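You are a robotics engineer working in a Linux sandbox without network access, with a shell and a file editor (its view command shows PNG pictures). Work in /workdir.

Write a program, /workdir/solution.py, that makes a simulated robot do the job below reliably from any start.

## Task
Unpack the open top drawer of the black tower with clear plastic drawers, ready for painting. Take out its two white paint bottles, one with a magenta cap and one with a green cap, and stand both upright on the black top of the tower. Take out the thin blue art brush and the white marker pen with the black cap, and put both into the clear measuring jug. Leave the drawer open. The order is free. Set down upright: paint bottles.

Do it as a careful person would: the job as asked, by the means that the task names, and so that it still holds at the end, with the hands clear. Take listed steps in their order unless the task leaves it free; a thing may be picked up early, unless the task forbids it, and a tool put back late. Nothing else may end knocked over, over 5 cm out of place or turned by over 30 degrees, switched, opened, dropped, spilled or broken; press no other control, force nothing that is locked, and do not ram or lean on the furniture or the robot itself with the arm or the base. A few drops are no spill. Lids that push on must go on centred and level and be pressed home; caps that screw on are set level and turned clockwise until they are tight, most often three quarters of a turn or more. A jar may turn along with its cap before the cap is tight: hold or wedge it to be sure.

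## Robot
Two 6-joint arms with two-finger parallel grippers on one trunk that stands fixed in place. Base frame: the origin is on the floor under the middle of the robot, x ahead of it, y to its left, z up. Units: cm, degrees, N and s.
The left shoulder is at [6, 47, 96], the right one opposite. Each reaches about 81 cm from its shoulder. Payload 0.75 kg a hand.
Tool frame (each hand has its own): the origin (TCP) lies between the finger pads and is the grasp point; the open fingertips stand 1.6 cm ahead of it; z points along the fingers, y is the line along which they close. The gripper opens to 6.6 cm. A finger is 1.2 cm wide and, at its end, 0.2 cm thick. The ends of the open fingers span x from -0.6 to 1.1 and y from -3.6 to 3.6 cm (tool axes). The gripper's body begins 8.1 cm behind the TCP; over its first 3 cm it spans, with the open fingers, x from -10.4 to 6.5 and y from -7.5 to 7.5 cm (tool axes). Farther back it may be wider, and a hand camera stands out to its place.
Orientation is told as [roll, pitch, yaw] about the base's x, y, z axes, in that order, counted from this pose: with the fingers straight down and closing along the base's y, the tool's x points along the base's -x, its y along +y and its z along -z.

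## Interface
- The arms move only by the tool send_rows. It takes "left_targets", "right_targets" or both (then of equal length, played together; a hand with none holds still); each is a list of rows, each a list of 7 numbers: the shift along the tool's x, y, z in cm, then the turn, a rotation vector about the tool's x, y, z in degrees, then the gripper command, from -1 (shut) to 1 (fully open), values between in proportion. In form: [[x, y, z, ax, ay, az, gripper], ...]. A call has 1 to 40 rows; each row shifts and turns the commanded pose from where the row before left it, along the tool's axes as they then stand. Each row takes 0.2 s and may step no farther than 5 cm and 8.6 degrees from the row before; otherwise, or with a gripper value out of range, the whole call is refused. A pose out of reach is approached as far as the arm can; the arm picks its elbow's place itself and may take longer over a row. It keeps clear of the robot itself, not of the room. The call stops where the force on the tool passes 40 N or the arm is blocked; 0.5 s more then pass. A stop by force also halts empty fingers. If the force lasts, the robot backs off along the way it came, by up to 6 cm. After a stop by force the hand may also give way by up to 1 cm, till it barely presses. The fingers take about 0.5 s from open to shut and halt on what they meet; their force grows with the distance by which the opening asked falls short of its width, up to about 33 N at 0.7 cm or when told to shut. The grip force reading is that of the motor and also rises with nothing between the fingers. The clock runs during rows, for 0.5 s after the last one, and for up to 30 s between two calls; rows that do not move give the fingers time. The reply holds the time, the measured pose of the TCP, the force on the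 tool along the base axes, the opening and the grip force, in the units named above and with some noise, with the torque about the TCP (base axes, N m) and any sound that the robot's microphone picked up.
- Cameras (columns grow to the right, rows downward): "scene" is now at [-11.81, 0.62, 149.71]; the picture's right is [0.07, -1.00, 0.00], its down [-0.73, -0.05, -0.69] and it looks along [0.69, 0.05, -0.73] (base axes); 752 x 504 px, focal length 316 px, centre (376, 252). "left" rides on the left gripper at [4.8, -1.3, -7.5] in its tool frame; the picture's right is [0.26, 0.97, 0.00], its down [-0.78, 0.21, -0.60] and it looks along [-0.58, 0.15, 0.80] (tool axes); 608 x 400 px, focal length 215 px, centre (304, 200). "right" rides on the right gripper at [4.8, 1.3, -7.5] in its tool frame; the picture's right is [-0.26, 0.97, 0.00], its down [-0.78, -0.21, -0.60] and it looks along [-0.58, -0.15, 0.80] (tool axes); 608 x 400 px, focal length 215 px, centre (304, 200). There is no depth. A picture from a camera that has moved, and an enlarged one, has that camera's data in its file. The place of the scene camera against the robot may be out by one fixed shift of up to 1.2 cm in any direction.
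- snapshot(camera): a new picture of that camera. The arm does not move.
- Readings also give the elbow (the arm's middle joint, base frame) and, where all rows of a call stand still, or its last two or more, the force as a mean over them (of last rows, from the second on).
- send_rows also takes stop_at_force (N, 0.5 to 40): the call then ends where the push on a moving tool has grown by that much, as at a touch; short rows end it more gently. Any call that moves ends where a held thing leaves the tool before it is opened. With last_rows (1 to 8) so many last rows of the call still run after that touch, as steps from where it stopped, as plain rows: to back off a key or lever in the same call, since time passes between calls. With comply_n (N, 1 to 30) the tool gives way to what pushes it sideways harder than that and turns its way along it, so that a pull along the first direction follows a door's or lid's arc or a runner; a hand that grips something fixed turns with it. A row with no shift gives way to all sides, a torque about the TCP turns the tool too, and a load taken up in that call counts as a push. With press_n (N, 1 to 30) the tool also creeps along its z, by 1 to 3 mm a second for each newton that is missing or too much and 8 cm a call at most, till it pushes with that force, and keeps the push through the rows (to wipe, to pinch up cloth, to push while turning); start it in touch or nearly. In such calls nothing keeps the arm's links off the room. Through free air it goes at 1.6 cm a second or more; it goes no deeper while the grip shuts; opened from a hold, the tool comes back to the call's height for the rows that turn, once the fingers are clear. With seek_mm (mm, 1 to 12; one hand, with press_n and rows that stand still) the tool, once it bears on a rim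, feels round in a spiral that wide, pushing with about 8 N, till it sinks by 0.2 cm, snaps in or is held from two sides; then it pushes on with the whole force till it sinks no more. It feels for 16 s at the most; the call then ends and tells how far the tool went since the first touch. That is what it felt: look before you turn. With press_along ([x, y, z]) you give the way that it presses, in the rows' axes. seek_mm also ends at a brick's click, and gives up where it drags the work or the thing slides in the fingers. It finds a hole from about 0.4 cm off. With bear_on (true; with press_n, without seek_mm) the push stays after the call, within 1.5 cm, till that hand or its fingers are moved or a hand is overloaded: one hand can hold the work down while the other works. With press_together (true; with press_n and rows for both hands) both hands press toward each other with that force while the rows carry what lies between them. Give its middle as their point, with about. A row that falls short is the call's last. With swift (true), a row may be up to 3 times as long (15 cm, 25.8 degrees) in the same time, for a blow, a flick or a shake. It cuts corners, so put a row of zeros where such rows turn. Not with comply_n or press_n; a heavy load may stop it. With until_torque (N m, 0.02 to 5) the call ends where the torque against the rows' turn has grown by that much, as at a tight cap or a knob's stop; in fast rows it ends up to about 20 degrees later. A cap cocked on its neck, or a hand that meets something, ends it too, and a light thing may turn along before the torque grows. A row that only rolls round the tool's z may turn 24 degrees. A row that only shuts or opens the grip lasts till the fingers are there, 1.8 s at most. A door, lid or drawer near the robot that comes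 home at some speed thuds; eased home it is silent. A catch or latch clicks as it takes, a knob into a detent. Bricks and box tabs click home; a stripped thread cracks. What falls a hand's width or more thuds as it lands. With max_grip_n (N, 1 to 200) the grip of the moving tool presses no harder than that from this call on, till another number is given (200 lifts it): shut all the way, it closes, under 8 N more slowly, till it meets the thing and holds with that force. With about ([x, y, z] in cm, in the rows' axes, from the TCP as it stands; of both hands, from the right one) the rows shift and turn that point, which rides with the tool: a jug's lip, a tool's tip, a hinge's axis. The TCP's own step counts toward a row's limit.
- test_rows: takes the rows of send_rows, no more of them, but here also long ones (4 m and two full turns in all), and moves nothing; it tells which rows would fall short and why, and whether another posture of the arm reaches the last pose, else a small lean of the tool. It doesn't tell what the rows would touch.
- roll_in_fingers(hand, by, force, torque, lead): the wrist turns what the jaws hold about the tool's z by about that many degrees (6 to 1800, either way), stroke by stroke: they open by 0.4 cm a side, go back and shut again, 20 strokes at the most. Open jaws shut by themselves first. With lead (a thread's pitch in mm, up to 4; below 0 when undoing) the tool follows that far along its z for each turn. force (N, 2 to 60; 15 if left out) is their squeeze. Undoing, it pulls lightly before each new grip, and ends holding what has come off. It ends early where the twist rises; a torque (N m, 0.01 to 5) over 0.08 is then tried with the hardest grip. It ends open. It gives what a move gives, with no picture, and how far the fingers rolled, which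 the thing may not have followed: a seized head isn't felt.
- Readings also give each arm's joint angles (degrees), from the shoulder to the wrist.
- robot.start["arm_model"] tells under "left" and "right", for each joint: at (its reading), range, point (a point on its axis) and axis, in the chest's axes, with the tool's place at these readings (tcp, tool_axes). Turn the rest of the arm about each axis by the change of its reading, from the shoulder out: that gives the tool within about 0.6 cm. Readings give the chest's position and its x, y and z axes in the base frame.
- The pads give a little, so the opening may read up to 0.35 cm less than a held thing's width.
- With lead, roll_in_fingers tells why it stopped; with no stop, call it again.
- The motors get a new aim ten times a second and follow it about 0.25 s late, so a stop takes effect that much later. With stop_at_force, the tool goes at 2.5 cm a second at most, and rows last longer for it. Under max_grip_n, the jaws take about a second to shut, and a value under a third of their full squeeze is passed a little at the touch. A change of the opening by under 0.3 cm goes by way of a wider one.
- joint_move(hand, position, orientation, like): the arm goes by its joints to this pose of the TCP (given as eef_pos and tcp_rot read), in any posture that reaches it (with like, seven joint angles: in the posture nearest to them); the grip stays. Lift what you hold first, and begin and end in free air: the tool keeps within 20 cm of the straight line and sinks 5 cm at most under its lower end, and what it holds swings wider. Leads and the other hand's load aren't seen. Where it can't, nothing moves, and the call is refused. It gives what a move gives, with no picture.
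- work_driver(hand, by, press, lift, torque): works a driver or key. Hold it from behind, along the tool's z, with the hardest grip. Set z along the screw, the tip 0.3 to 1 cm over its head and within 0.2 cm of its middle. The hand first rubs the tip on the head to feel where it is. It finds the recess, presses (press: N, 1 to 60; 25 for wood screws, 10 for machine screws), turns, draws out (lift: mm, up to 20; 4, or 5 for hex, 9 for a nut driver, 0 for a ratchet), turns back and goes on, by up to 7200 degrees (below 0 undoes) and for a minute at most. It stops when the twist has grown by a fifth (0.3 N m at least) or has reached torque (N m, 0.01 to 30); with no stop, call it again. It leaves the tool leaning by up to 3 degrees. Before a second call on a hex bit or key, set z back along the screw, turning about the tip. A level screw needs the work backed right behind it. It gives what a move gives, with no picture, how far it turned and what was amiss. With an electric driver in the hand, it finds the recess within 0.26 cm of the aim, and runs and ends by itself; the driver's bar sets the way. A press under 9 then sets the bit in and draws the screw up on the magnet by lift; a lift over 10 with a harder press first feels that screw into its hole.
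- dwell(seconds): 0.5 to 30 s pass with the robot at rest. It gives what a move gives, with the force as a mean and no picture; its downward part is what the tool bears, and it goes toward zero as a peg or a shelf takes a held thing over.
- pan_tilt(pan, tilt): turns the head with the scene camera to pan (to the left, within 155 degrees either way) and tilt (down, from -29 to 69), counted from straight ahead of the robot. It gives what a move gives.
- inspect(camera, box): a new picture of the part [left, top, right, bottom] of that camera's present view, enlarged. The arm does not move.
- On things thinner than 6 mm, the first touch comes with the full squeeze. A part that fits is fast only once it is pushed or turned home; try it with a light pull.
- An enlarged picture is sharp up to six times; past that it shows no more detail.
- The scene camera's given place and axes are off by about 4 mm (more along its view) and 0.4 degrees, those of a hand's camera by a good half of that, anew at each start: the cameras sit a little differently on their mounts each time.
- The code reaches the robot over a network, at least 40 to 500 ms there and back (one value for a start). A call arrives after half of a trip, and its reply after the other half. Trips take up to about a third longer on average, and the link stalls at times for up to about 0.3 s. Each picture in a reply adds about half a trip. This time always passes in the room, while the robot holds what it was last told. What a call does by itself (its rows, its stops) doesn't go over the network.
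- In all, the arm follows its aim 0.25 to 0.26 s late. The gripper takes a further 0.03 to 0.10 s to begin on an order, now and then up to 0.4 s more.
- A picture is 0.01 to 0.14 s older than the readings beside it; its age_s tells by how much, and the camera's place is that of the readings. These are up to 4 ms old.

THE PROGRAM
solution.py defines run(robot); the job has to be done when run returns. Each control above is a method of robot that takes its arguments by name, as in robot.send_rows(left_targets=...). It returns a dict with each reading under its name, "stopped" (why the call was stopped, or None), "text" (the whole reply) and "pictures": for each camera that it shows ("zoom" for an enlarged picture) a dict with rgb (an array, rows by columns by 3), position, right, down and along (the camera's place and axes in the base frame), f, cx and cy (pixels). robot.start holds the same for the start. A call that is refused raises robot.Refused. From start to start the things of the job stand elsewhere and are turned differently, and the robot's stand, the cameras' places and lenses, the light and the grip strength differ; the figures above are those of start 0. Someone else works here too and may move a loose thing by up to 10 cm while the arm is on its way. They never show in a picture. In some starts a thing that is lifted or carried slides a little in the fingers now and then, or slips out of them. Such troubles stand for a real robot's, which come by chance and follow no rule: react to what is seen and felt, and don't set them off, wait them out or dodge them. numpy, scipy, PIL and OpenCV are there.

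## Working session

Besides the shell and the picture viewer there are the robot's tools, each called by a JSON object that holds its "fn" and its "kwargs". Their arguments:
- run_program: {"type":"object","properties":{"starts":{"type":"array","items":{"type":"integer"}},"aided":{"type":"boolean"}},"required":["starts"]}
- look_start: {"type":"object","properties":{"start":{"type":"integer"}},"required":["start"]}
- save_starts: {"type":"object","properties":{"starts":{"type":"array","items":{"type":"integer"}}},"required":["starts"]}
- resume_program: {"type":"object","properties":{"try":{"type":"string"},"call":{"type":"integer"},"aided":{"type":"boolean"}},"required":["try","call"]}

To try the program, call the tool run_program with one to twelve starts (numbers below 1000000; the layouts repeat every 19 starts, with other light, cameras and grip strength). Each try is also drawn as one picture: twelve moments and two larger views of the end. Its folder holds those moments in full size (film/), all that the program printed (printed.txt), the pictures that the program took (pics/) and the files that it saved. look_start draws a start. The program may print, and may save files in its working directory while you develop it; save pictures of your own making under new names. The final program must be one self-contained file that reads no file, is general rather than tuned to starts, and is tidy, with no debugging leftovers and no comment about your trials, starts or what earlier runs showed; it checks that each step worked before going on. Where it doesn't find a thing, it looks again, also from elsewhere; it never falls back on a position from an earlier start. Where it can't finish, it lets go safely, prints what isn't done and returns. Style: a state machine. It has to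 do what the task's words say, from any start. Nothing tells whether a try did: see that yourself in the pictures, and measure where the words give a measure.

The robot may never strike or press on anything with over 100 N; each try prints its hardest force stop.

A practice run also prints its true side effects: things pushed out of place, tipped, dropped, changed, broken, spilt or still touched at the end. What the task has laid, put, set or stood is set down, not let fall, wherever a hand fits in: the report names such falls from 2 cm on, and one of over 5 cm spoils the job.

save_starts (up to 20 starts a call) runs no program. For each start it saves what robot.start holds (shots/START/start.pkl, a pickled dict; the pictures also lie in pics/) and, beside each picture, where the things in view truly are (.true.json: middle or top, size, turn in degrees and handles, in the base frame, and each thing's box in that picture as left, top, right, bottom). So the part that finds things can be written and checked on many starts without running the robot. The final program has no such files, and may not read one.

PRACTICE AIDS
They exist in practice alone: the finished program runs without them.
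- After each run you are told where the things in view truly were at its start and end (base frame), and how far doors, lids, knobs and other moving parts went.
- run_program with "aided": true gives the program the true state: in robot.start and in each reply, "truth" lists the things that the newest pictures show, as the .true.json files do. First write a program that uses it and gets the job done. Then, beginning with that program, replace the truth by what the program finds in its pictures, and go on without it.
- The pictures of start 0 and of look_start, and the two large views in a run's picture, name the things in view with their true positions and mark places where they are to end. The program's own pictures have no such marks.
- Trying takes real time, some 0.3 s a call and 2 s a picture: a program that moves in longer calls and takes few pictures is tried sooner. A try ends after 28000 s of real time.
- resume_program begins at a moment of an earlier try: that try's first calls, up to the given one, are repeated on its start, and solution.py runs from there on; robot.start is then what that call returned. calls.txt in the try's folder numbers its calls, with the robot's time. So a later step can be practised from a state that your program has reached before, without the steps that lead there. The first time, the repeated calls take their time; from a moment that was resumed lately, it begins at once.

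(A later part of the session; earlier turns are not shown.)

```bash
cd /workdir; cat src/c_view* src/d_find*
```

```text
# ---------------------------------------------------------------- pictures, and the tower in them

def camera_pose(picture):
    pose = shift(picture["position"])
    u, _, vt = np.linalg.svd(np.transpose([picture["right"], picture["down"], picture["along"]]))
    pose[:3, :3] = u @ vt
    return pose


class View:
    """A picture and the pose of its camera."""

    def __init__(self, picture, pose):
        self.picture, self.pose = picture, pose
        self.rgb = np.ascontiguousarray(picture["rgb"], np.uint8)
        self.f, self.centre = picture["f"], np.array([picture["cx"], picture["cy"]]) - 0.5
        self.open, self.ends = np.ones(self.rgb.shape[:2], np.uint8), self.find_segments()
        self.log = np.log(cv2.GaussianBlur(self.rgb.astype(np.float32), (0, 0), 0.7) + 12)

    @property
    def eye(self):
        return self.pose[:3, 3]

    def project(self, points):
        pose = self.pose.astype(points.dtype)
        local = (points - pose[:3, 3]) @ pose[:3, :3]
        return local[..., :2] / np.maximum(local[..., 2:], 0.01) * self.f + self.centre.astype(points.dtype)

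    def rays(self, pixels):
        """In the camera's own frame."""
        return unit(vec(*np.moveaxis((pixels - self.centre) / self.f, -1, 0), 1))

    def sample(self, image, pixels):
        flat = np.clip(pixels.reshape(-1, 2), -9, 9999).astype(np.float32)
        grid = np.resize(flat, (len(flat) // 1024 + 1, 1024, 2))
        values = cv2.remap(image, grid, None, cv2.INTER_LINEAR, borderValue=0)
        return values.reshape(-1, *image.shape[2:])[:len(flat)].reshape(pixels.shape[:-1] + image.shape[2:])

    def hide(self, balls):
        """Mark what lies behind the hull of these balls as not seen."""
        ring = polar(1, np.arange(0, 360, 30)) @ self.pose[:3, :3].T
        points = (balls[:, None, :3] + balls[:, None, 3:] * ring).reshape(-1, 3)
        points = points[(points - self.eye) @ self.pose[:3, 2] > 0.2]
        if len(points) > 2:
            cv2.fillConvexPoly(self.open, cv2.convexHull(self.project(points).astype(np.int32)), 0)

    def without(self, hulls):
        other = copy(self)
        other.open = self.open.copy()
        for balls in hulls:
            other.hide(balls)
        return other

    def hide_fingers(self, tool, gap):
        for side in (-1, 1):
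            balls = np.vstack([FINGER, [2.1, 1.7, -5.9, 1.2], [1.2, 2.4, -7.4, 1.3]])
            self.hide(np.c_[apply(tool, (balls[:, :3] + [0, gap / 2, 0]) * [1, side, 1]), balls[:, 3]])

    def hide_arm(self, elbow, tool, gap):
        self.hide_fingers(tool, gap)
        for pose, balls in ((tool, PALM[:10]), (tool, PALM[10:14]), (tool, PALM[14:]), (elbow, FOREARM_BALLS)):
            self.hide(np.c_[apply(pose, balls[:, :3]), balls[:, 3]])

    def segments(self):
        """End points of the straight edges in the picture."""
        return self.ends[self.sample(self.open, self.ends.mean(1)) > 0]

    def find_segments(self):
        lab = cv2.cvtColor(cv2.GaussianBlur(self.rgb, (0, 0), 0.7).astype(np.float32) / 255, cv2.COLOR_RGB2Lab)
        finder = cv2.createLineSegmentDetector(cv2.LSD_REFINE_STD, 0.8, 0.6, 1.2)
        found = [finder.detect(np.clip(c, 0, 255).astype(np.uint8))[0] for c in (lab[..., 0] * 3, lab[..., 2] * 5 + 90)]
        ends = np.concatenate([np.zeros((0, 2, 2))] + [x.reshape(-1, 2, 2) for x in found if x is not None])
        return ends[norm(ends[:, 0] - ends[:, 1]) > 14]


def tower_edges(eye, front):
    """The straight edges of the tower that show from eye."""
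    h, w, edges = TOP_HALF, DRAWER_HALF, []
    for way in (0, 90, 180, 270):
        out, side = polar(h, way), polar(h, way + 90)
        near = eye @ out > h * h
        for z in [TOP_UNDER] * int(near) + [TOP_Z] * int(near == (eye[2] < TOP_Z)):
            edges.append((out - side + z * UP, out + side + z * UP))
    for z in (RIM_Z, FLOOR_Z - 0.3):
        edges += [((front, -w, z), (front, w, z))] + [((h, y, z), (front, y, z)) for y in (-w, w)]
    edges += [((front, y, FLOOR_Z), (front, y, RIM_Z)) for y in (-w, w)]
    edges += [((h - 0.3, y, 2), (h - 0.3, y, 65)) for y in (-w, w)]
    edges += [((h - 0.3, -w, z), (h - 0.3, w, z)) for z in (64.9, 43.0, 21.2)]
    return np.array(edges, float)


def fit_edges(view, ends, front, doubt, tries=5):
    """The twist of the camera that best lays the tower's edges on the segments with these ends.

    Returns a score, the twist, and what the picture tells about it (an information matrix).
    """
    edges, rays = tower_edges(view.eye, front), view.rays(ends)
    corners = apply(inv(view.pose), edges)
    a, b = unit(corners[:, 0]), unit(corners[:, 1])
    normal = unit(np.cross(a, b))
    far = norm(np.cross(corners[:, 0], unit(corners[:, 1] - corners[:, 0])))
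    gate = 3 * np.sqrt(np.trace(doubt[3:, 3:]) / 3 + np.trace(doubt[:3, :3]) / 3 * (57.3 / far) ** 2) + 0.8
    slack, middle = np.radians(np.minimum(gate, 12)), rays.mean(1)
    i, j = np.nonzero((np.abs(rays @ normal.T).max(1) < slack)
                      & (middle @ np.cross(normal, a).T > -slack / 2) & (middle @ np.cross(b, normal).T > -slack / 2)
                      & (np.abs(unit(np.cross(rays[:, 0], rays[:, 1])) @ normal.T) > np.cos(slack + 0.08)))
    if not len(i):
        return 0.0, np.zeros(6), np.zeros((6, 6))
    length, member = norm(rays[i, 0] - rays[i, 1]) * view.f / 25, np.eye(len(edges))[j]
    fine = np.hypot(40 / view.f, 57.3 * 0.16 / far[j])

    def misses(x):
        c = apply(inv(twist(x)), corners)
        return np.degrees(np.einsum("kij,kj->ki", rays[i], unit(np.cross(c[:, 0], c[:, 1]))[j]))

    def support(miss, width):
        return np.exp(-(np.abs(miss).max(-1) / width) ** 2 / 2) * length

    start, prior = misses(np.zeros(6)), np.linalg.inv(doubt)
    slope = np.stack([misses(step) - start for step in 0.01 * np.eye(6)], -1) / 0.01
    guesses = RNG.multivariate_normal(np.zeros(6), 1.5 * doubt, 1000 * tries)
    guesses[0] = 0
    near = support(start + (guesses @ slope.reshape(-1, 6).T).reshape(len(guesses), -1, 2), 2.5 * fine)
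    merit = np.sqrt(near @ member).sum(1) - 0.25 * ((guesses @ prior) * guesses).sum(1)
    fits = []
    for x in guesses[np.argsort(-merit)[:3 * tries:2]]:
        for width in (3, 2.4, 1.8, 1.4, 1.1, 1, 1):
            miss = misses(x)
            weight = support(miss, width * fine)
            total = weight @ member
            weight = weight / (1 + total[j]) / (width * fine) ** 2
            info = np.einsum("k,kia,kib->ab", weight, slope, slope)
            x = x - np.linalg.solve(info + prior, np.einsum("k,kia,ki->a", weight, slope, miss) + prior @ x)
        fits.append((np.sqrt(total).sum() - 0.25 * x @ prior @ x, x, info))
    return max(fits, key=lambda fit: fit[0])


def find_tower(picture):
    """A score, and the pose of the robot's base in the tower's frame as this scene picture shows it."""
    camera = camera_pose(picture)
    view = View(picture, camera)
    x, y = np.mgrid[-50:51, -50:51]

    def line(across, at, along, low, high):
        return np.maximum(1 - np.abs(across - at), 0) * ((along >= low) & (along <= high)) / (high - low)

    h, w = TOP_HALF, DRAWER_HALF
    kernels = (line(x, h, y, -h, h) - line(x, -h, y, -h, h), line(y, h, x, -h, h) - line(y, -h, x, -h, h),
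               0.5 * line(x, OPEN_FRONT, y, -w, w), 0.5 * sum(line(y, k * w, x, h, OPEN_FRONT) for k in (-1, 1)))
    grid, peaks = vec(*np.mgrid[-120:121, -120:121], TOP_Z - 0.7), []
    for yaw in range(0, 90, 2):
        pose = shift([60, 0, 0]) @ turn(Z, yaw)
        light = view.sample(view.log.mean(2), view.project(apply(pose, grid)))
        light[light < 2.4] = np.nan
        for quarter in range(4):
            slopes = np.nan_to_num(np.gradient(np.rot90(light, -quarter)))
            maps = [np.clip(s / 0.1, -1, 1) for s in slopes] + [np.minimum(np.abs(s) / 0.03, 1) for s in slopes]
            merit = sum(cv2.filter2D(m, -1, k, borderType=cv2.BORDER_CONSTANT) for m, k in zip(maps, kernels))
            place = grid[np.unravel_index(merit.argmax(), merit.shape)] * [1, 1, 0]
            peaks.append((merit.max(), pose @ turn(Z, 90 * quarter) @ shift(place)))
    ends, fits = view.segments(), []
    for _, tower in sorted(peaks, key=lambda peak: -peak[0])[:10]:
        view.pose = inv(tower) @ camera
        score, x, _ = fit_edges(view, ends, OPEN_FRONT, view_doubt(view, [1.2, 1.2, 0.6, 0.5, 0.5, 2]), 2)
        fits.append((score, view.pose @ twist(x) @ inv(camera)))
    return max(fits, key=lambda fit: fit[0])


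def view_doubt(view, spread):
    """The doubt in the camera's twist, when the tower may be shifted and turned by so much."""
    middle = inv(view.pose) @ shift(TOP_Z * UP)
    slope = untwist(middle @ twist(0.01 * np.diag(spread)) @ inv(middle)) / 0.01
    return slope.T @ slope


def calibrate(arm, view, q, mount, front):
    """Learn the arm's errors from a picture of its hand camera."""
    view.pose = arm.tool(q) @ mount
    slope = np.array([untwist(inv(view.pose) @ arm.links(q, arm.errors + step)[1] @ mount)
                      for step in 0.01 * np.eye(18)]).T / 0.01
    doubt = slope @ arm.doubt @ slope.T
    score, x, info = fit_edges(view, view.segments(), front, doubt)
    gain = arm.doubt @ slope.T @ np.linalg.inv(doubt)
    arm.errors = arm.errors + gain @ x
    arm.doubt = arm.doubt - gain @ (doubt - np.linalg.inv(np.linalg.inv(doubt) + info)) @ gain.T
    view.pose = arm.tool(q) @ mount
    return score, x


def find_front(view, front):
    """How far the drawer stands out, if the view shows it better than the last figure."""
    ends = view.segments()
    fronts = front + np.r_[0, -3:3.1:0.5]
    scores = [fit_edges(view, ends, x, 1e-4 * np.eye(6), 1)[0] for x in fronts]
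    return fronts[np.argmax(scores)] if max(scores) > scores[0] + 1 else front


# ---------------------------------------------------------------- the things in the pictures

def ramp(x, full):
    return np.clip(x / full, 0, 1)


def light(c):
    return c.mean(-1)


def magenta(c):
    return np.maximum(np.minimum(c[..., 0] - c[..., 1], 1.5 * (c[..., 2] - c[..., 1])), 0)


def green(c):
    return np.maximum(c[..., 1] - c[..., 0] - 1.5 * np.maximum(c[..., 2] - c[..., 1], 0) - 0.1, 0)


def blue(c):
    return c[..., 2] - 0.6 * c[..., 0] - 0.4 * c[..., 1]


def grey(c):
    return 1 - ramp(np.abs(c[..., 0] - c[..., 2]) + np.abs(c[..., 0] - c[..., 1]) - 0.25, 0.3)


# How well the colours (log RGB) just inside and just outside an outline fit a part of a thing.
def differs(inside, outside):
    return ramp(norm(inside - outside) - 0.03, 0.3)


def is_lighter(inside, outside):
    step = light(inside) - light(outside)
    return np.maximum(ramp(step, 0.3), 0.6 * ramp(-step, 0.15)) * grey(inside)


def is_white(inside, outside):
    return differs(inside, outside) * grey(inside) * (1 - ramp(light(outside) - light(inside) - 0.2, 0.4))


def is_black(inside, outside):
    return ramp(light(outside) - light(inside) - 0.03, 0.45) * grey(inside)


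def is_blue(inside, outside):
    step = 0.7 * (light(outside) - light(inside)) + blue(inside) - blue(outside)
    return ramp(step, 0.55) * ramp(blue(inside) - 0.02, 0.15)


def is_not_blue(inside, outside):
    return differs(inside, outside) * (1 - ramp(blue(inside) - 0.1, 0.2))


def lenient(look):
    return lambda inside, outside: 0.2 + 0.8 * look(inside, outside)


def is_tinted(tint):
    return lambda inside, outside: ramp(tint(inside) - tint(outside), 0.6) ** 0.7


# Pairs of points (inside, outside), each as (along the axis, sideways, over the end's edge).
# They come two by two, on the left and on the right of the thing.
def sides(places, radii, step):
    return [[(s, k * max(r - step, 0), 0), (s, k * (r + step), 0)] for s, r in np.broadcast(places, radii) for k in (-1, 1)]


def end(s, way, radius, step, angles=(0,)):
    return [[(s + k * way * step, *polar(way * (radius + k * step), 90 + side * a)[:2]) for k in (-1, 1)]
            for a in angles for side in (-1, 1)]


def lengthwise(*places):
    return [[(inside, 0, 0), (outside, 0, 0)] for inside, outside in places]


def bottle_outline(tint):
    return ((is_tinted(tint), 0.55, sides((13.7, 14.3, 14.9), 1.55, 0.3) + end(15.2, 1, 1.5, 0.25, (15, 50))),
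            (lenient(is_white), 0.25, sides((6, 7.4, 8.8, 10.2), 2.6, 0.3)),
            (lenient(differs), 0.2, sides((1, 2.6, 4.2), 2.6, 0.3) + end(0.1, -1, 2.5, 0.3, (15, 45))))


def vessel_outline(foot, rim, height):
    places = np.linspace(1, height - 1.5, 9)
    return ((is_lighter, 0.5, sides(places, np.interp(places, (0, height), (foot, rim)), 0.24)),
            (is_lighter, 0.4, end(0, -1, foot, 0.2, range(7, 76, 13))),
            (differs, 0.1, end(height, 1, rim, 0.2, range(7, 76, 13))))


BRUSH_PLACES = np.arange(1, 16, 1.45)
OUTLINES = {
    MAGENTA: bottle_outline(magenta),
    GREEN: bottle_outline(green),
    MARKER: ((is_black, 0.5, sides((9.7, 10.6, 11.5, 12.3), 1.0, 0.33) + end(12.9, 1, 0.9, 0.3)),
             (is_white, 0.35, sides((0.6, 1.8, 3, 6.9, 8), 0.9, 0.28) + end(0, -1, 0.85, 0.3)),
             (is_black, 0.15, lengthwise((9.8, 8), (11.8, 2.6), (11, 1), (10.4, 7.2)))),
    BRUSH: ((is_blue, 0.7, sides(BRUSH_PLACES, np.interp(BRUSH_PLACES, (0, 11), (0.17, 0.42)), 0.3)
             + lengthwise((15.6, 17.2), (0.8, -0.8))),
            (is_not_blue, 0.3, sides((17.2, 18.4, 19.9, 20.9), 0.3, 0.3))),
}
JUG_OUTLINE, CUP_OUTLINE = vessel_outline(JUG_FOOT, JUG_RIM, JUG_HEIGHT), vessel_outline(CUP_FOOT, CUP_RIM, CUP_HEIGHT)
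HANDLE_OUTLINE = ((is_lighter, 1.0, sides(np.arange(3.6, 12.5, 0.8), 0.8, 0.28)),)


def likeness(outline, view, foot, axis, hidden=0.2):
    """From 0 to 1, how well the view shows a thing with this outline at each of these places."""
    pairs = np.concatenate([part[2] for part in outline])
    ray = unit(foot + pairs[:, 0, 0].mean() * axis - view.eye)
    side = unit(np.cross(axis, ray))
    over = np.cross(side, axis) * -np.sign((ray * axis).sum(-1, keepdims=True))
    axes = np.stack(np.broadcast_arrays(axis, side, over), 1).astype(np.float32)
    closer = 1 - np.clip(7 * norm(foot + pairs[:, 0, 0].mean() * axis - view.eye).mean() / view.f, 0.4, 1)
    pairs = pairs + closer * (pairs.mean(1, keepdims=True) - pairs) * [0, 1, 1]
    points = foot[:, None].astype(np.float32) + pairs.reshape(-1, 3).astype(np.float32) @ axes
    pixels = view.project(points)
    colours = view.sample(view.log, pixels).reshape(len(foot), -1, 2, 3)
    seen = view.sample(view.open, pixels).reshape(len(foot), -1, 2).all(-1) & (colours[..., 0] > 2.48).all(-1)
    if outline is OUTLINES[MARKER] or outline is OUTLINES[BRUSH]:
        seen &= np.abs(unit(points[:, ::2] - view.eye.astype(np.float32)) @ axes[:, 0, :, None])[..., 0] < 0.92
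    score, first = 1.0, 0
    for look, weight, part in outline:
        some, first = slice(first, first + len(part)), first + len(part)
        fit = np.where(seen[:, some], look(colours[:, some, 0], colours[:, some, 1]), hidden)
        both = np.minimum(fit[:, ::2], fit[:, 1::2])
        score = score * (0.7 * both.mean(1) + 0.3 * fit.mean(1) + 0.01) ** weight
    return score


def search(outline, views, place_of, seeds, steps, penalty=lambda p: 0, hidden=0.2, either=0.6):
    """The best (score, foot, axis) near the seeds, which place_of turns into feet and axes.

    hidden is the score of what is not in view; either, how far one view alone is enough.
    """
    def score_of(p):
        scores = np.array([likeness(outline, view, *place_of(p), hidden) for view in views])
        return either * scores.max(0) + (1 - either) * scores.mean(0) - penalty(p)

    if not len(seeds):
        return 0.0, None, None
    points, scores = seeds, np.concatenate([score_of(p) for p in np.array_split(seeds, len(seeds) // 4000 + 1)])
    for k in range(7):
        best = np.argsort(-scores)[:max(40 >> k, 5)]
        trials = points[RNG.choice(best, 400)] + RNG.normal(size=(400, len(steps))) * steps * 0.72 ** k
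        points, scores = np.vstack([points[best], trials]), np.r_[scores[best], score_of(trials)]
    near = (scores >= scores.max() - 0.015) & (np.abs(points - points[scores.argmax()]) < 3 * steps).all(1)
    foot, axis = place_of(points[near].mean(0)[None])
    return scores.max(), foot[0], np.broadcast_to(axis, (1, 3))[0]


def search_near(outline, views, place_of, steps, spread):
    seeds = spread * steps * RNG.normal(size=(4000, len(steps))) * RNG.uniform(0, 1, (4000, 1))
    return search(outline, views, place_of, seeds, steps, lambda p: 0.003 * ((p / steps) ** 2).sum(1), 0.45, 0)


def find_upright(outline, views, ground, outside):
    """outside tells how far a place lies beyond where the thing can stand."""
    grid = vec(*np.mgrid[-20:50:0.4, -20:20:0.4]).reshape(-1, 2)
    return search(outline, views, lambda p: (vec(*p.T, ground), UP), grid[outside(grid) < 0], np.array([0.3, 0.3]),
                  lambda p: ramp(outside(p), 2))


def find_lying(kind, views, ground, outside):
    """Seeds are laid along each straight edge in the pictures."""
    height, seeds = ground + kind.rest, [np.zeros((0, 3))]
    for view in views:
        rays = view.rays(view.segments()) @ view.pose[:3, :3].T
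        rays = rays[((height - view.eye[2]) * rays[..., 2] > 0).all(1)]
        ends = view.eye[:2] + rays[..., :2] * (height - view.eye[2]) / rays[..., 2:]
        for a, b in ends[outside(ends.mean(1)) < 0]:
            yaw, side, s = (x.ravel() for x in np.meshgrid(
                np.degrees(np.arctan2(*(b - a)[::-1])) + [0, 180], [-1, 0, 1], np.arange(-0.4, 0.41, 0.08)))
            middle = np.r_[(a + b) / 2, 0] + polar(s * kind.length, yaw) + polar(side * kind.rest, yaw + 90)
            seeds.append(vec(middle[:, 0], middle[:, 1], yaw))
    seeds = np.concatenate(seeds)

    def place_of(p):
        return vec(p[:, 0], p[:, 1], height) - polar(kind.length / 2, p[:, 2]), polar(1, p[:, 2])

    def penalty(p):
        half = polar(kind.length / 2 if ground == FLOOR_Z else 1, p[:, 2])[:, :2]
        return ramp(np.maximum(outside(p[:, :2] + half), outside(p[:, :2] - half)) - 0.5, 2)

    return search(OUTLINES[kind], views, place_of, seeds[penalty(seeds) < 0.5], np.array([0.35, 0.35, 2.5]), penalty)


def find_near(thing, views):
    """The thing, shifted and turned a little; a change of its height stands for the arm's sag."""
    def place_of(p):
        axis = turn(Z, p[:, 3])[:, :3, :3] @ thing.axis
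        return thing.middle() + p[:, :3] - thing.kind.length / 2 * axis, axis

    return search_near(OUTLINES[thing.kind], views, place_of, np.array([0.4, 0.4, 0.25, 2.0]), 2.5)


def find_held(held, tool, views):
    """The held thing, slid and turned between the pads."""
    def place_of(p):
        pose = tool @ twist(p)
        return apply(pose, held.foot), pose[:, :3, :3] @ held.axis

    return search_near(OUTLINES[held.kind], views, place_of, np.array([0.4, 0.12, 0.4, 1.0, 3.5, 1.0]), 2.5)


def find_in_jug(kind, views, jug):
    """A stick that stands on the jug's floor and leans on its wall or rim, either end down."""
    def place_of(p):
        low = polar(np.minimum(np.abs(p[:, 0]), JUG_FOOT - 0.7), p[:, 1], JUG_FLOOR + p[:, 3])
        high = polar(JUG_RIM - 0.9, p[:, 2], 0)
        high[:, 2] = np.minimum(low[:, 2] + np.sqrt(kind.length ** 2 - norm((high - low)[:, :2]) ** 2), JUG_HEIGHT)
        axis, other_end = unit(high - low), p[:, 4:] > 0
        return jug + np.where(other_end, low + kind.length * axis, low), np.where(other_end, -axis, axis)

    seeds = RNG.uniform((1, 0, 0, 0, -1), (5, 360, 360, 1, 1), (8000, 5))
    return search(OUTLINES[kind], views, place_of, seeds, np.array([0.5, 7, 7, 0.3, 0.01]))


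def find_jug(views):
    """Score, foot, and the ways in which the handle may point."""
    score, foot, _ = find_upright(JUG_OUTLINE, views, TOP_Z, lambda p: np.abs(p).max(-1) - TOP_HALF + 3)
    ways = np.arange(0, 360, 2)
    fit = np.mean([likeness(HANDLE_OUTLINE, view, foot + polar(JUG_HANDLE, ways), UP) for view in views], 0)
    fit, least, handles = fit.copy(), fit.max() - 0.08, []
    while fit.max() > least and len(handles) < 3:
        handles.append(ways[fit.argmax()])
        fit[np.abs((ways - handles[-1] + 180) % 360 - 180) < 20] = -1
    return score, foot, handles


def find_cups(views, jug):
    cups = []
    while len(cups) < 4:
        def outside(p):
            return np.max([np.abs(p).max(-1) - TOP_HALF + 1] + [7.5 - norm(p - foot[:2]) for foot in cups + [jug]], 0)

        score, foot, _ = find_upright(CUP_OUTLINE, views, TOP_Z, outside)
        if score < 0.5:
            break
        cups.append(foot)
    return cups


def bare_top(views):
    """On a grid of 0.5 cm, the distance from whatever is not seen to be the bare black top."""
    grid = vec(*np.mgrid[-19:19.1:0.5, -19:19.1:0.5], TOP_Z)
    bare = np.zeros(grid.shape[:2], bool)
    for view in views:
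        pixels = view.project(grid)
        shade, seen = light(view.sample(view.log, pixels)), view.sample(view.open, pixels) > 0
        if seen.mean() > 0.2:
            bare |= seen & (shade < np.percentile(shade[seen], 25) + 0.35)
    bare = cv2.morphologyEx(bare.astype(np.uint8), cv2.MORPH_CLOSE, np.ones((5, 5), np.uint8))
    return 0.5 * cv2.distanceTransform(bare, cv2.DIST_L2, 5)
```

```bash
cd /workdir; cat src/e_hand* src/f_job*
```

```text
# ---------------------------------------------------------------- moving the hand

class Setback(Exception):
    """A step did not work; the job looks again and goes on from there."""


class Hand:
    """Drives one arm. Friction makes a joint trail its command, so the command leads by as much."""
    LEAD_UP, LEAD_DOWN = np.array([0.1, 0.4, 0.4, 0.1, 0.05, 0]), np.array([-0.1, -1.6, -0.2, -0.1, -0.3, 0])

    def __init__(self, robot, arm):
        self.robot, self.arm, self.reading = robot, arm, robot.start
        self.lead, self.grip = np.zeros(6), 1.0

    @property
    def q(self):
        return self.arm.joints(self.reading)

    @property
    def tool(self):
        return self.arm.tool(self.q)

    @property
    def gap(self):
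        return self.reading[self.arm.hand + "_grip_width"]

    def send(self, steps, **options):
        rows = [[*map(float, step), self.grip] for step in steps]
        for first in range(0, len(rows), 40):
            self.reading = self.robot.send_rows(**{self.arm.hand + "_targets": rows[first:first + 40]}, **options)
            if self.reading["stopped"] or "out of reach" in self.reading["text"]:
                self.lead = np.zeros(6)
                raise Setback(self.reading["stopped"] or "out of reach")

    def open(self, gap):
        self.grip = float(np.clip(2 * gap / OPENING - 1, -1, 1))
        self.send(np.zeros((2, 6)))

    def follow(self, path):
        """One row for each set of joint readings after the first, or more where a step is too long."""
        aims = [self.q + self.lead]
        for before, q in zip(path, path[1:]):
            lead = np.where(q > before + 0.06, self.LEAD_UP, np.where(q < before - 0.06, self.LEAD_DOWN, self.lead))
            jump = untwist(inv(self.arm.chain(aims[-1])[1]) @ self.arm.chain(q + lead)[1])
            aims += list(np.linspace(aims[-1], q + lead, int(max(norm(jump[:3]) / 4, norm(jump[3:]) / 7)) + 2)[1:])
            self.lead = lead
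        poses = self.arm.chain(np.array(aims))[1]
        self.send(np.vstack([untwist(inv(poses[:-1]) @ poses[1:]), np.zeros((1, 6))]))

    def slide(self, tool, close=0.2, step=0.8):
        """Go there by a short straight way, and again until the readings agree."""
        goal = self.arm.solve(tool)
        if not np.isfinite(goal).all():
            raise Setback("out of reach")
        for _ in range(3):
            self.follow(between(self.q, goal, step))
            if norm(self.tool[:3, 3] - tool[:3, 3]) < close:
                break

    def touch_down(self, most):
        """Creep straight down till the hand bears lightly on something. True if it does within that distance."""
        start, self.lead = self.tool[2, 3], np.zeros(6)
        for rows in (8, 5, 5, 5, 5):
            height = self.tool[2, 3]
            self.send(np.zeros((rows, 6)), press_n=2, press_along=[float(x) for x in -self.tool[2, :3]])
            if height - self.tool[2, 3] < 0.25 or start - self.tool[2, 3] > most:
                break
        return height - self.tool[2, 3] < 0.25


# ---------------------------------------------------------------- the job

SEEN, SURE, TRIES = 0.48, 0.62, 7
DRAWER_POINTS = vec(*np.mgrid[13:46:8, -16:17:8], FLOOR_Z).reshape(-1, 3)
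TOP_POINTS = vec(*np.mgrid[-8:17:8, -16:17:16], TOP_Z).reshape(-1, 3)


class Job:
    """The state machine: each state is a method that returns the next one."""

    def __init__(self, robot):
        self.robot, self.world = robot, None
        self.lifted, self.put_away, self.done, self.tries = set(), set(), set(), dict.fromkeys(KINDS, 0)
        self.misses, self.outlooks = 0, []
        self.kind = self.held = None

    def run(self):
        state = self.locate
        for _ in range(400):
            try:
                state = state()
            except (Setback, self.robot.Refused) as trouble:
                print(f"{state.__name__}: {trouble}")
                state = self.recover if self.world else None
            if state is None:
                break
        left = [kind.name for kind in KINDS if kind not in self.done]
        print("Not done: " + ", ".join(left) if left else "All four things are in their places.")

    # ---- looking

    def zoom(self, camera, whole, points):
        """A picture of the part of the camera's view that holds these points."""
        size, pixels = np.array(whole.rgb.shape[1::-1]), whole.project(points)
        low, high = np.clip(pixels.min(0) - 8, 0, size), np.clip(pixels.max(0) + 8, 0, size)
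        part = size * np.clip(((high - low) / size).max(), 0.2, 1)
        low = np.clip((low + high - part) / 2, 0, size - part)
        return self.robot.inspect(camera=camera, box=[int(x) for x in (*low, *(low + part))])["pictures"]["zoom"]

    def scene_view(self, low=FLOOR_Z):
        front = self.world.front if low < TOP_Z else 30
        corners = [(x, y, z) for x, z in ((-20, TOP_Z), (0, 112), (22, 112), (front, RIM_Z), (front, low)) for y in (-20, 20)]
        picture = self.zoom("scene", self.scene, np.array(corners, float))
        view = View(picture, self.scene.pose)
        view.hide_arm(*self.arm.links(self.hand.q), self.hand.gap)
        return view

    def hand_view(self, points=None):
        """A picture of the hand camera, enlarged round these points; it also corrects the arm's errors."""
        arm, q = self.arm, self.hand.q
        if points is None:
            picture = self.robot.snapshot(camera=arm.hand)["pictures"][arm.hand]
        else:
            picture = self.zoom(arm.hand, self.lens, apply(inv(self.hand.tool), points))
        return self.calibrated(picture, q)

    def calibrated(self, picture, q):
        arm = self.arm
        mount = inv(arm.chain(q)[1]) @ camera_pose(picture)
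        view = View(picture, arm.tool(q) @ mount)
        view.hide_fingers(arm.tool(q), self.hand.gap)
        arm.doubt = arm.doubt + np.diag(np.repeat([0, 0, 0.1, 0.3, 0.05, 0.3], 3) ** 2)
        calibrate(arm, view, q, mount, self.world.front)
        return view

    def see_jug(self, views):
        score, foot, handles = find_jug(views)
        if score > SEEN:
            moved = self.world.jug is None or norm(foot - self.world.jug) > 1.5
            self.world.jug = foot
            if moved or self.held is None:
                self.world.handles = handles
        return score > SEEN

    def see(self, kind, views):
        """Where the thing is, or None, and whether that is where it belongs."""
        world, outline = self.world, OUTLINES[kind]
        on_top = [view.without(world.hulls(kind, True)) for view in views]
        views = [view.without(world.hulls(kind, False)) for view in views]
        doubt = SURE - SEEN if kind in self.put_away else 0
        places = [(-doubt, False, find_lying(kind, views, FLOOR_Z, world.in_drawer))]
        if kind.bottle:
            places.append((0.15 - doubt, False, find_upright(outline, views, FLOOR_Z, world.in_drawer)))
        if kind in self.lifted:
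            places.append((SEEN - SURE, False, find_lying(kind, on_top, TOP_Z, world.on_top)))
            if kind.bottle:
                places.append((0.15, True, find_upright(outline, views, TOP_Z, world.on_top)))
            elif world.jug is not None:
                places.append((doubt, True, find_in_jug(kind, views, world.jug)))
        bonus, home, (score, foot, axis) = max(places, key=lambda place: place[0] + place[2][0])
        return (Thing(kind, foot, axis), home) if score + min(bonus, 0.05) > SEEN else (None, False)

    def spots(self, places):
        """The cost of standing a bottle there: near the edge, near other things, or in the way to the jug."""
        cells = np.round((places[..., :2] + 19) * 2).astype(int)
        cost = 2 * np.exp((np.abs(places[..., :2]).max(-1) - 15) / 1.2) + risk(self.bare[cells[..., 0], cells[..., 1]] - 2.6)
        shoulder = apply(self.arm.base, self.arm.shoulder[:3, 3])
        return cost + 3 * np.exp(-(line_distance(places[..., :2], self.world.jug[:2], shoulder[:2]) / 7) ** 2)

    # ---- moving

    def way_to(self, goal):
        if np.isfinite(goal).all():
            for size in (900, 2500):
                path = plan_path(self.world, self.hand.q, goal, self.hand.gap, self.held, size)
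                if path is not None:
                    return even(path, 200)
        raise Setback("no clear way")

    def travel(self, path):
        """Follow the path, the slower the nearer it comes to anything."""
        held = self.held
        room = self.world.clearance(path, self.hand.gap, held and thing_balls(held.kind, held.foot, held.axis), held and held.kind)
        rows = np.r_[0, np.cumsum(norm(np.diff(path, axis=0) * JOINT_LEVER) / np.clip(0.7 * room[1:], 0.9, 2.2 if held else 3))]
        self.hand.follow(path[np.searchsorted(rows, np.linspace(0, rows[-1], int(rows[-1]) + 2)).clip(max=len(path) - 1)])
        self.feel_load()

    def feel_load(self):
        if self.held and not self.holds():
            raise Setback(f"the {self.kind.name} has left the fingers")

    def holds(self):
        width = self.kind.width(self.grasp[1])
        return 0.6 * width - 0.3 < self.hand.gap < width + 0.7

    def let_go(self):
        hand = self.hand
        self.world.things[self.kind], self.held = self.held.moved(hand.tool), None
        hand.open(hand.gap + (2.6 if self.kind.bottle else 1.5))
        hand.send(np.zeros((2, 6)))
        hand.slide(backed(hand.tool, Choice.BACK[-1]), 1.0)

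    # ---- states

    def locate(self):
        """Find the tower, and take the arm that is nearer to its drawer."""
        picture, pans = self.robot.start["pictures"]["scene"], [0, -40, 40, -20, 20]
        score, base = find_tower(picture)
        while score < 15:
            if not pans:
                raise Setback("the tower is not in sight")
            self.robot.pan_tilt(pan=pans.pop(0), tilt=48)
            picture = self.robot.snapshot(camera="scene")["pictures"]["scene"]
            score, base = find_tower(picture)
        self.scene = View(picture, base @ camera_pose(picture))
        close = View(self.zoom("scene", self.scene, tower_edges(self.scene.eye, OPEN_FRONT)[:12].reshape(-1, 3)), self.scene.pose)
        front = find_front(close, OPEN_FRONT)
        x = fit_edges(close, close.segments(), front, view_doubt(close, [0.8, 0.8, 0.6, 0.4, 0.4, 0.4]))[1]
        self.scene.pose = self.scene.pose @ twist(x)
        base = self.scene.pose @ inv(camera_pose(picture))
        self.arm = min((Arm(side, base) for side in ("left", "right")),
                       key=lambda arm: norm(apply(base @ arm.shoulder, np.zeros(3)) - [20, 0, TOP_Z]))
        self.hand, self.world = Hand(self.robot, self.arm), World(self.arm, front)
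        close.pose = self.scene.pose
        if self.see_jug([close]):
            self.world.cups = find_cups([close], self.world.jug)
        picture = self.robot.start["pictures"][self.arm.hand]
        self.lens = View(picture, inv(self.arm.chain(self.hand.q)[1]) @ camera_pose(picture))
        self.lens.hide_fingers(np.eye(4), OPENING)
        return self.survey

    def survey(self):
        """Look at everything from above the drawer, and choose what comes next."""
        world, points = self.world, np.vstack([DRAWER_POINTS, DRAWER_POINTS[10::2] + 15 * UP, TOP_POINTS, TOP_POINTS[6:] + 14 * UP])
        self.travel(self.way_to(best_outlook(world, self.lens, self.scene, points, self.hand.q, self.outlooks)))
        if self.hand.gap < OPENING - 0.3:
            self.hand.open(OPENING)
        views = [self.hand_view(np.vstack([points, TOP_POINTS + 20 * UP])), self.scene_view()]
        world.front = find_front(views[1], world.front)
        missing = set() if self.see_jug(views) else {"jug"}
        if not self.lifted and not missing:
            world.cups = find_cups(views, world.jug)
        self.bare = bare_top(views)
        for kind in KINDS:
            thing, home = self.see(kind, views)
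            if thing is None:
                missing.add(kind)
            else:
                world.things[kind] = thing
                (self.done.add if home else self.done.discard)(kind)
        waiting = [kind for kind in KINDS if kind not in self.done and self.tries[kind] < TRIES]
        ready = [kind for kind in waiting if kind not in missing and world.jug is not None]
        if waiting and (waiting[0] in missing or "jug" in missing) and len(self.outlooks) < 3:
            self.outlooks.append(views[0].eye)
            return self.survey
        self.outlooks = []
        if not ready:
            return None
        self.kind = ready[0]
        return self.approach

    def approach(self):
        """Choose a grasp and go to just before it."""
        self.tries[self.kind] += 1
        self.choice, thing = Choice(self.world, self.kind, self.spots), self.world.things[self.kind]
        self.grasp, cost = self.choice.best_grasp(thing)
        self.detour = None
        if cost > 13 and not thing.upright():
            first, motion, whole = self.choice.best_detour(thing)
            if whole + 4 < cost:
                self.grasp, self.detour, cost = first, motion, whole
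        if cost > 60:
            raise Setback("no grasp with room for the hand")
        tool, gap, _ = (x[0] for x in self.choice.grasps(thing, self.grasp[None]))
        self.hand.open(gap)
        self.travel(self.way_to(self.arm.solve(backed(tool, Choice.BACK[-1]))))
        return self.take_aim

    def take_aim(self):
        """Make sure that the thing is still there, and find it exactly."""
        thing, view = self.world.things[self.kind], self.hand_view()
        score, foot, axis = find_near(thing, [view])
        found = Thing(self.kind, foot, axis)
        if self.kind is BRUSH and thing.ground() < RIM_Z:
            other, foot, axis = find_lying(BRUSH, [view], FLOOR_Z, self.world.in_drawer)
            score = 0 if other > score + 0.1 and Thing(BRUSH, foot, axis).away_from(found) > 2.5 else score
        if score < SEEN - 0.05 or found.away_from(thing) > 2.5:
            raise Setback(f"the {self.kind.name} is not where it was")
        self.world.things[self.kind] = found
        return self.take

    def take(self):
        hand, thing = self.hand, self.world.things[self.kind]
        tool, gap, _ = (x[0] for x in self.choice.grasps(thing, self.grasp[None]))
        hand.slide(backed(tool, 3.0), 0.4)
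        if self.kind.bottle:
            hand.slide(tool, 0.25)
        else:
            hand.slide(shift((1.0 + gap / 2 * abs(tool[2, 1])) * UP) @ tool, 0.3)
            hand.touch_down(3.0)
            if abs(tool[2, 1]) > 0.1:
                hand.open(2 * self.kind.rest + 0.7)
                hand.touch_down(1.0)
        hand.open(0)
        if not self.holds():
            hand.open(gap)
            hand.slide(backed(hand.tool, Choice.BACK[-1]), 1.0)
            raise Setback(f"the fingers have missed the {self.kind.name}")
        held = thing.moved(inv(shift((hand.tool - tool)[:3, 3] * [1, 1, self.kind.bottle]) @ tool))
        self.held = Thing(self.kind, held.foot * [1, 0, 1], unit(held.axis * [1, 0, 1]))
        self.taken_from = hand.tool @ frame(self.held.foot, self.held.axis, (0, 1, 0))
        self.lifted.add(self.kind)
        self.put_away.discard(self.kind)
        del self.world.things[self.kind]
        self.looks = 0
        hand.slide(shift(3 * UP) @ hand.tool, 0.8)
        self.feel_load()
        return self.carry if self.detour is None else self.lay_down

    def put_pose(self):
        return self.choice.puts(self.held.foot, self.held.axis, self.put[None])[0][0]

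    def carry(self):
        """Bring the thing over its place, with halts for a look before the top and before the jug's mouth."""
        self.put, cost = self.choice.best_put(self.held, self.hand.q)
        if cost > 45 or self.looks > 8:
            return self.lay_down
        path = self.way_to(self.arm.solve(shift(3.5 * UP) @ self.put_pose()))
        ends = apply(self.arm.tool(path), self.held.at(np.array([0, self.kind.length])))
        halts = [((ends[..., 2].min(1) > TOP_Z) & (self.world.on_top(ends).min(1) < 4)).argmax()]
        if not self.kind.bottle:
            halts.append((norm((ends - self.world.jug - JUG_HEIGHT * UP) * [1, 1, 2]).min(1) < 8).argmax())
        halts = [i for i in halts if norm(ends[i] - ends[0]).max() > 6]
        self.arrived = not halts
        self.travel(path[:min(halts, default=len(path)) + 1])
        return self.check_load

    def check_load(self):
        """See how the thing sits in the fingers, and where the jug and the other bottle are now."""
        world, planned = self.world, self.put_pose()
        views = [self.hand_view(), self.scene_view(TOP_Z)]
        score, foot, axis = find_held(self.held, self.hand.tool, views)
        if score > SEEN:
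            self.held = Thing(self.kind, foot, axis).moved(inv(self.hand.tool))
        load = self.held.moved(self.hand.tool)
        views = [view.without([thing_balls(self.kind, load.foot, load.axis)]) for view in views]
        self.see_jug(views)
        for kind in self.done & {MAGENTA, GREEN}:
            score, foot, axis = find_upright(OUTLINES[kind], views, TOP_Z, world.on_top)
            if score > SURE:
                world.things[kind] = Thing(kind, foot, axis)
        self.looks += 1
        change = untwist(inv(planned) @ self.put_pose())
        cost = self.choice.put_cost(self.held.foot, self.held.axis, self.put[None])[0]
        steady = norm(change[:3]) < 2.5 and norm(change[3:]) < 12 and cost < 15 + 4 * self.looks
        return self.set_down if self.arrived and steady else self.carry

    def set_down(self):
        hand, tool = self.hand, self.put_pose()
        hand.slide(shift(2.5 * UP) @ tool, 0.8)
        self.feel_load()
        if not self.kind.bottle:
            hand.slide(tool, 0.5, 0.5)
        elif not hand.touch_down(5.0):
            raise Setback("the bottle has not met the top")
        self.feel_load()
        self.put_away.add(self.kind)
        self.let_go()
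        return self.survey

    def lay_down(self):
        """Set the thing down where it came from, or else where it can be taken with a better grasp."""
        place = self.taken_from if self.detour is None else self.detour @ self.taken_from
        tool = place @ inv(frame(self.held.foot, self.held.axis, (0, 1, 0)))
        self.travel(self.way_to(self.arm.solve(shift(3 * UP) @ tool)))
        self.hand.slide(shift(1.2 * UP) @ tool, 0.4)
        return self.release

    def release(self):
        self.hand.touch_down(6.0)
        self.let_go()
        return self.survey

    def recover(self):
        """After a setback: go on with what is still held, or else look again."""
        self.misses += 1
        if self.held is not None and self.holds():
            self.looks, self.detour = self.looks + 1, None
            return self.carry if self.looks < 14 else self.release if self.looks < 17 else None
        self.held = None
        return self.survey if self.misses < 30 else None


def run(robot):
    Job(robot).run()
```

```bash
cd /workdir/dev; cat wrap.py t_plan.py tru.py tr.sh lg.py ev.py ed.py build.py
```

```text
"""Development wrapper: logs calls, states, detections and views."""
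import os; os.environ['OMP_NUM_THREADS']='1'
import pickle,time,functools,numpy as np,prog
from lib import Rec
np.set_printoptions(precision=2,suppress=True,linewidth=200)
def go(robot,entry=None):
    robot=Rec(robot); out=open('trace.txt','w'); ev=open('events.pkl','wb'); views=[]
    def say(*a): print(f'[{robot._n}]',*a,file=out,flush=True)
    def event(*a): pickle.dump((robot._n,)+a,ev); ev.flush()
    J=prog.Job; job=J(robot); prog.print=lambda *a:(print(*a),say('PRINT',*a))
    def vid(v):
        v=getattr(v,'orig',v)
        if not hasattr(v,'n'):
            v.n=len(views); views.append(1); event('view',v.n,v.pose,np.packbits(v.open),getattr(v,'call',None))
        return v.n
    oi=prog.View.__init__
    def init(s,*a): oi(s,*a); s.call=robot._n; s.orig=s
    prog.View.__init__=init
    def state(name):
        f=getattr(J,name)
        @functools.wraps(f)
        def g(s):
            t=time.process_time(); say('==',name,s.kind and s.kind.name)
            try: return f(s)
            finally:
                if s.world:
                    event('state',name,s.kind and s.kind.name,{k.name:(t.foot,t.axis) for k,t in s.world.things.items()},s.world.jug,s.world.handles,s.held and (s.held.foot,s.held.axis),s.hand.tool,s.arm.errors,s.arm.base)
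                    say('   end',name,'tcp',s.hand.tool[:3,3],'q',s.hand.q,'gap',s.hand.gap,'front',s.world.front,'cpu %.1f'%(time.process_time()-t),*(['held',s.held.foot,s.held.axis] if s.held else []))
        setattr(J,name,g)
    for n in [n for n in 'locate survey approach take_aim take carry check_load set_down lay_down release recover give_up finish withdraw'.split() if hasattr(J,n)]: state(n)
    def finder(name):
        f=getattr(prog,name)
        def g(*a,**k):
            r=f(*a,**k); vs=[x for x in a if isinstance(x,list) and x and isinstance(x[0],prog.View)][0]
            k0=a[0]; nm=getattr(getattr(k0,'kind',k0),'name',None) or ([k.name for k,o in prog.OUTLINES.items() if o is k0]+['cup' if k0 is prog.CUP_OUTLINE else 'jug'])[0]
            ids=[vid(v) for v in vs]; gr=[x for x in a if isinstance(x,float)]
            if not(name=='find_upright' and nm=='jug'):
                say('  ',name,nm[:7],*gr,ids,'%.2f'%r[0],*r[1:]); event('find',name,nm,ids,r,gr)
            return r
        setattr(prog,name,g)
    for n in 'find_upright find_lying find_near find_held find_in_jug find_jug'.split(): finder(n)
    oc=prog.calibrate
    def cal(arm,view,q,*a):
        b=arm.tool(q); r=oc(arm,view,q,*a); say('   calibrate %.1f'%r[0],prog.untwist(prog.inv(b)@arm.tool(q))); return r
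    prog.calibrate=cal
    for n in ('best_grasp','best_put','best_detour'):
        def mk(n,f):
            def g(s,*a): r=f(s,*a); say('  ',n,r[0],'cost %.1f'%r[-1]); return r
            return g
        setattr(prog.Choice,n,mk(n,getattr(prog.Choice,n)))
    of=prog.Hand.follow
    def fol(s,path):
        try: of(s,path)
        finally: event('follow',path[0],path[-1],s.q,s.lead,job.held is not None and job.kind.bottle,len(path))
    prog.Hand.follow=fol
    ot=prog.Hand.touch_down
    def td(s,*a):
        z=s.tool[2,3]; r=ot(s,*a); say('   touch',r,'from %.2f to %.2f'%(z,s.tool[2,3]),'tips %.2f'%prog.apply(s.tool,np.array([[x,y*(s.gap/2+.2),1.6] for x in(-.2,.5) for y in (-1,1)]))[:,2].min(),*(['foot',prog.apply(s.tool,job.held.foot)] if job.held else [])); return r
    prog.Hand.touch_down=td
    job.run()
from tru import *
import time,sys
np.set_printoptions(precision=1,suppress=True,linewidth=170)
for s in map(int,sys.argv[1:]):
    arm=Arm('right' if s==1 else 'left',base_of(s)); w=World(arm,47.2); w.things,(w.jug,h)=layout(s); w.handles=[h]
    def spots(p):
        edge=np.abs(p[...,:2]).max(-1)
        sh=apply(arm.base,arm.shoulder[:3,3])
        return 3*np.exp(-(line_distance(p[...,:2],w.jug[:2],sh[:2])/7)**2)+2*np.exp((edge-15.5)/1.2)+np.where(p[...,0]<0,np.inf,0)+np.where(norm((p-w.jug)[...,:2])<8,np.inf,0)
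    q=np.array([-36.9,-1.3,61,0,120,-36.8]) if s!=1 else np.array([0,-19.2,90.8,0,108.9,0])
    print('start',s,flush=True)
    for k in KINDS:
        t0=time.time(); c=Choice(w,k,spots); th=w.things[k]; p,cost=c.best_grasp(th); t1=time.time()
        tool,gap,_=[x[0] for x in c.grasps(th,p[None])]; held=th.moved(inv(tool)); foot,axis=held.foot,held.axis
        put,pc=c.best_put(held); t2=time.time()
        qg=arm.solve(tool); qp=arm.solve(put); load=thing_balls(k,foot,axis)
        p1=plan_path(w,q,arm.solve(backed(tool,6.)),gap); t3=time.time()
        p2=plan_path(w,arm.solve(shift(3*UP)@tool),arm.solve(shift(3.5*UP)@put),k.width[1]-.6,held); t4=time.time()
        c1=p1 is not None and w.clearance(even(p1,200),gap).min(); c2=p2 is not None and w.clearance(even(p2,200),k.width[1]-.6,load,k).min()
        w.things[k]=held.moved(put)
        print(' %-7s cost %.1f put %.1f'%(k.name[:7],cost,pc),p[:6],'clr %.1f %.1f paths %.1f %.1f'%(w.clearance(qg,gap,None,k,FLOOR_Z),w.clearance(qp,k.width[1],load,k,TOP_Z),c1,c2),'foot',w.things[k].foot,w.things[k].axis,'t',np.diff([t0,t1,t2,t3,t4]))
        q=arm.solve(backed(put,6.))
        if k is MARKER: del w.things[k]
import json,numpy as np
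from prog import *
def base_of(start):
    o,a=((55,-48.3,0),90) if start%19==1 else ((66,-2.3,0),135)
    return inv(shift(o)@turn(Z,a))
def from_truth(L,B):
    out={};jug=None
    for t in L:
        if 'centre' not in t: continue
        c=apply(B,np.array(t['centre'],float)); d=B[:3,:3]@polar(1,t['yaw']); n=t['name']
        if 'bottle' in n and t['tilt']<30:
            k=MAGENTA if 'magenta' in n else GREEN; out[k]=Thing(k,c-7.4*UP,UP)
        elif 'brush' in n: out[BRUSH]=Thing(BRUSH,c-11.25*d-0.05*UP,d)
        elif 'marker' in n:
            d=np.cross(UP,d); out[MARKER]=Thing(MARKER,c-5.95*d,d)
        elif 'jug' in n: jug=(np.r_[(c-1.5*d)[:2],88.],np.degrees(np.arctan2(d[1],d[0])))
    return out,jug
def layout(s):
    L=sum([json.load(open(f'/workdir/shots/{s%19}/pics/000_{c}.true.json'))['things'] for c in ('scene','left','right')],[])
    return from_truth(L,base_of(s))
#!/bin/bash
# tr.sh run from to : compact trace, weak finds left out
cat /workdir/runs/$1*/trace.txt | awk -v a=${2:-0} -v b=${3:-9999} '{n=substr($1,2)+0; if(n>=a&&n<=b) print}' | grep -v " end " | grep -Ev "find_(lying|upright|in_jug).*\] 0\.[0-4][0-9] " | sed -E 's/np\.int64//g; s/ +/ /g; s/ \]/]/g; s/\[ /[/g; s/ paint bottle//; s/\[0\. 0\. 1\.\]//' | cut -c1-150
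from ev import *
R=Run(sys.argv[1]); a,b=int(sys.argv[2]),int(sys.argv[3]); h='right' if R.start%19==1 else 'left'; arm=Arm(h,R.B)
for n,name,k,r in R.log:
    if a<=n<=b and name=='send_rows':
        rows=np.array(k[h+'_targets']); q=arm.joints(r); t=arm.tool(q); w=arm.chain(q)[1]; reach=norm(w[:3,3]-20*w[:3,2]-arm.shoulder[:3,3])
        print(n,'t%.0f'%r['time_s'],len(rows),'g%.2f'%rows[-1,6],'tcp',t[:3,3].round(2),'q',q.round(1),'reach %.1f'%reach,'F',np.array(r[h+'_force']),'w',r[h+'_grip_width'],(r['stopped'] or '')[:20],*[l for l in r['text'].split('\n') if 'sound' in l or 'heard' in l])
from dv import *
import os
NAMES={k.name:k for k in KINDS}
class Run:
    def __init__(s,run):
        if not os.path.isdir(f'/workdir/runs/{run}'): run=os.path.basename(glob.glob(f'/workdir/runs/{run}*')[0])
        s.run=run; s.start=int(run.split('start')[1].split('_')[0]); s.ev=[]; f=open(f'/workdir/runs/{run}/events.pkl','rb')
        while True:
            try: s.ev.append(pickle.load(f))
            except EOFError: break
        s.log=readlog(run); s.B=base_of(s.start); s.vs={e[2]:e for e in s.ev if e[1]=='view'}; s.cache={}
        s.pic=dict(zip([l[0] for l in s.log if l[1] in('inspect','snapshot')],sorted([f for f in glob.glob(f'/workdir/runs/{run}/pics/*.png') if '/000_' not in f],key=lambda f:int(os.path.basename(f).split('_')[0]))))
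    def view(s,n):
        if n not in s.cache:
            _,_,_,pose,op,call=s.vs[n][:6]; f=s.pic[call]
            v=View(loadpic(f),pose); v.open=np.unpackbits(op)[:v.open.size].reshape(v.open.shape); v.call=call; s.cache[n]=v
        return s.cache[n]
    def raw(s,call):
        "latest truth entries up to call, in the tower frame"
        out={}
        for n,_,_,r in s.log:
            if n>call: break
            for t in r.get('truth') or []: out[t['name']]=(n,t)
        return out
    def truth(s,call): return from_truth([t for n,t in s.raw(call).values()],s.B)
def show(run,ids,out='/workdir/v/a.png',cols=2,least=.5,scale=1,marks=True):
    R=Run(run); ims=[]
    for n in ids:
        v=R.view(n); im=bright(v.rgb,.8)
        if marks: im[v.open==0]=im[v.open==0]*.7+np.array([0,0,40])
        for e in R.ev:
            if marks and e[1]=='find' and n in e[4] and e[5][0]>least and e[5][1] is not None:
                if e[3] in('jug','cup'): draw_thing(im,v,JUG_OUTLINE if e[3]=='jug' else CUP_OUTLINE,e[5][1],UP,(255,0,0))
                else: draw_thing(im,v,OUTLINES[NAMES[e[3]]],e[5][1],e[5][2],(0,255,255) if e[2]=='find_lying' else (255,255,0))
        cv2.putText(im,f'{n} c{v.call}',(4,16),0,.5,(255,255,255)); ims.append(cv2.resize(im,None,fx=scale,fy=scale,interpolation=cv2.INTER_AREA if scale<1 else cv2.INTER_CUBIC))
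    sheet(ims,cols,out)
def truth_at(R,call):
    "things (any pose), jug, cups as last seen up to this call"
    T={};jug=None;cups=[]
    for n,_,_,r in R.log:
        if n>call: break
        L=r.get('truth') or []; C={}
        for t in L:
            if 'centre' in t: C.setdefault(t['name'],[]).append((apply(R.B,np.array(t['centre'],float)),t))
        for name,l in C.items():
            c,t=l[0]; d=R.B[:3,:3]@polar(1,t.get('yaw',0))
            if 'paint bottle' in name:
                k=MAGENTA if 'magenta' in name else GREEN; lids=[x for x,_ in C.get('lid',[]) if abs(norm(x-c)-6.9)<.4]
                a=UP if t['tilt']<2 or not lids else unit(lids[0]-c); T[k]=Thing(k,c-7.4*a,a); T[k].sure=t['tilt']<2 or bool(lids); T[k].n=n
            elif name=='marker pen':
                cap=C.get('marker cap'); a=unit(cap[0][0]-c) if cap else np.cross(UP,d); T[MARKER]=Thing(MARKER,c-5.95*a,a); T[MARKER].sure=bool(cap) or abs(t['tilt']-90)<3; T[MARKER].n=n
            elif 'brush' in name: T[BRUSH]=Thing(BRUSH,c-11.25*d,d); T[BRUSH].sure=t['tilt']<4; T[BRUSH].n=n
            elif 'jug' in name: jug=(np.r_[(c-1.5*d)[:2],88.],np.degrees(np.arctan2(d[1],d[0]))%360)
            elif 'cup' in name and len(l)>=len(cups): cups=[np.r_[x[:2],88.] for x,_ in l]
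    return T,jug,cups
def runs(*pats): return [Run(p.split('/')[-2]) for pat in pats for p in sorted(glob.glob(f'/workdir/runs/{pat}*/events.pkl'))]
if __name__=='__main__':
    show(sys.argv[1],[int(x) for x in sys.argv[2].split(',')],marks='raw' not in sys.argv,cols=3 if '3' in sys.argv[3:] else 2)
def sub(f,a,b,n=1):
    s=open('/workdir/src/'+f).read(); assert a in s,(f,a); open('/workdir/src/'+f,'w').write(s.replace(a,b) if n==0 else s.replace(a,b,n))
def between(f,a,b,new):
    s=open('/workdir/src/'+f).read(); i=s.index(a); j=s.index(b,i) if b else len(s); open('/workdir/src/'+f,'w').write(s[:i]+new+s[j:])
import glob
src=''.join(open(f).read() for f in sorted(glob.glob('/workdir/src/[a-z]_*.py')))
open('/workdir/dev/prog.py','w').write(src.rstrip()+'\n')
print(src.count('\n'),'lines')
```

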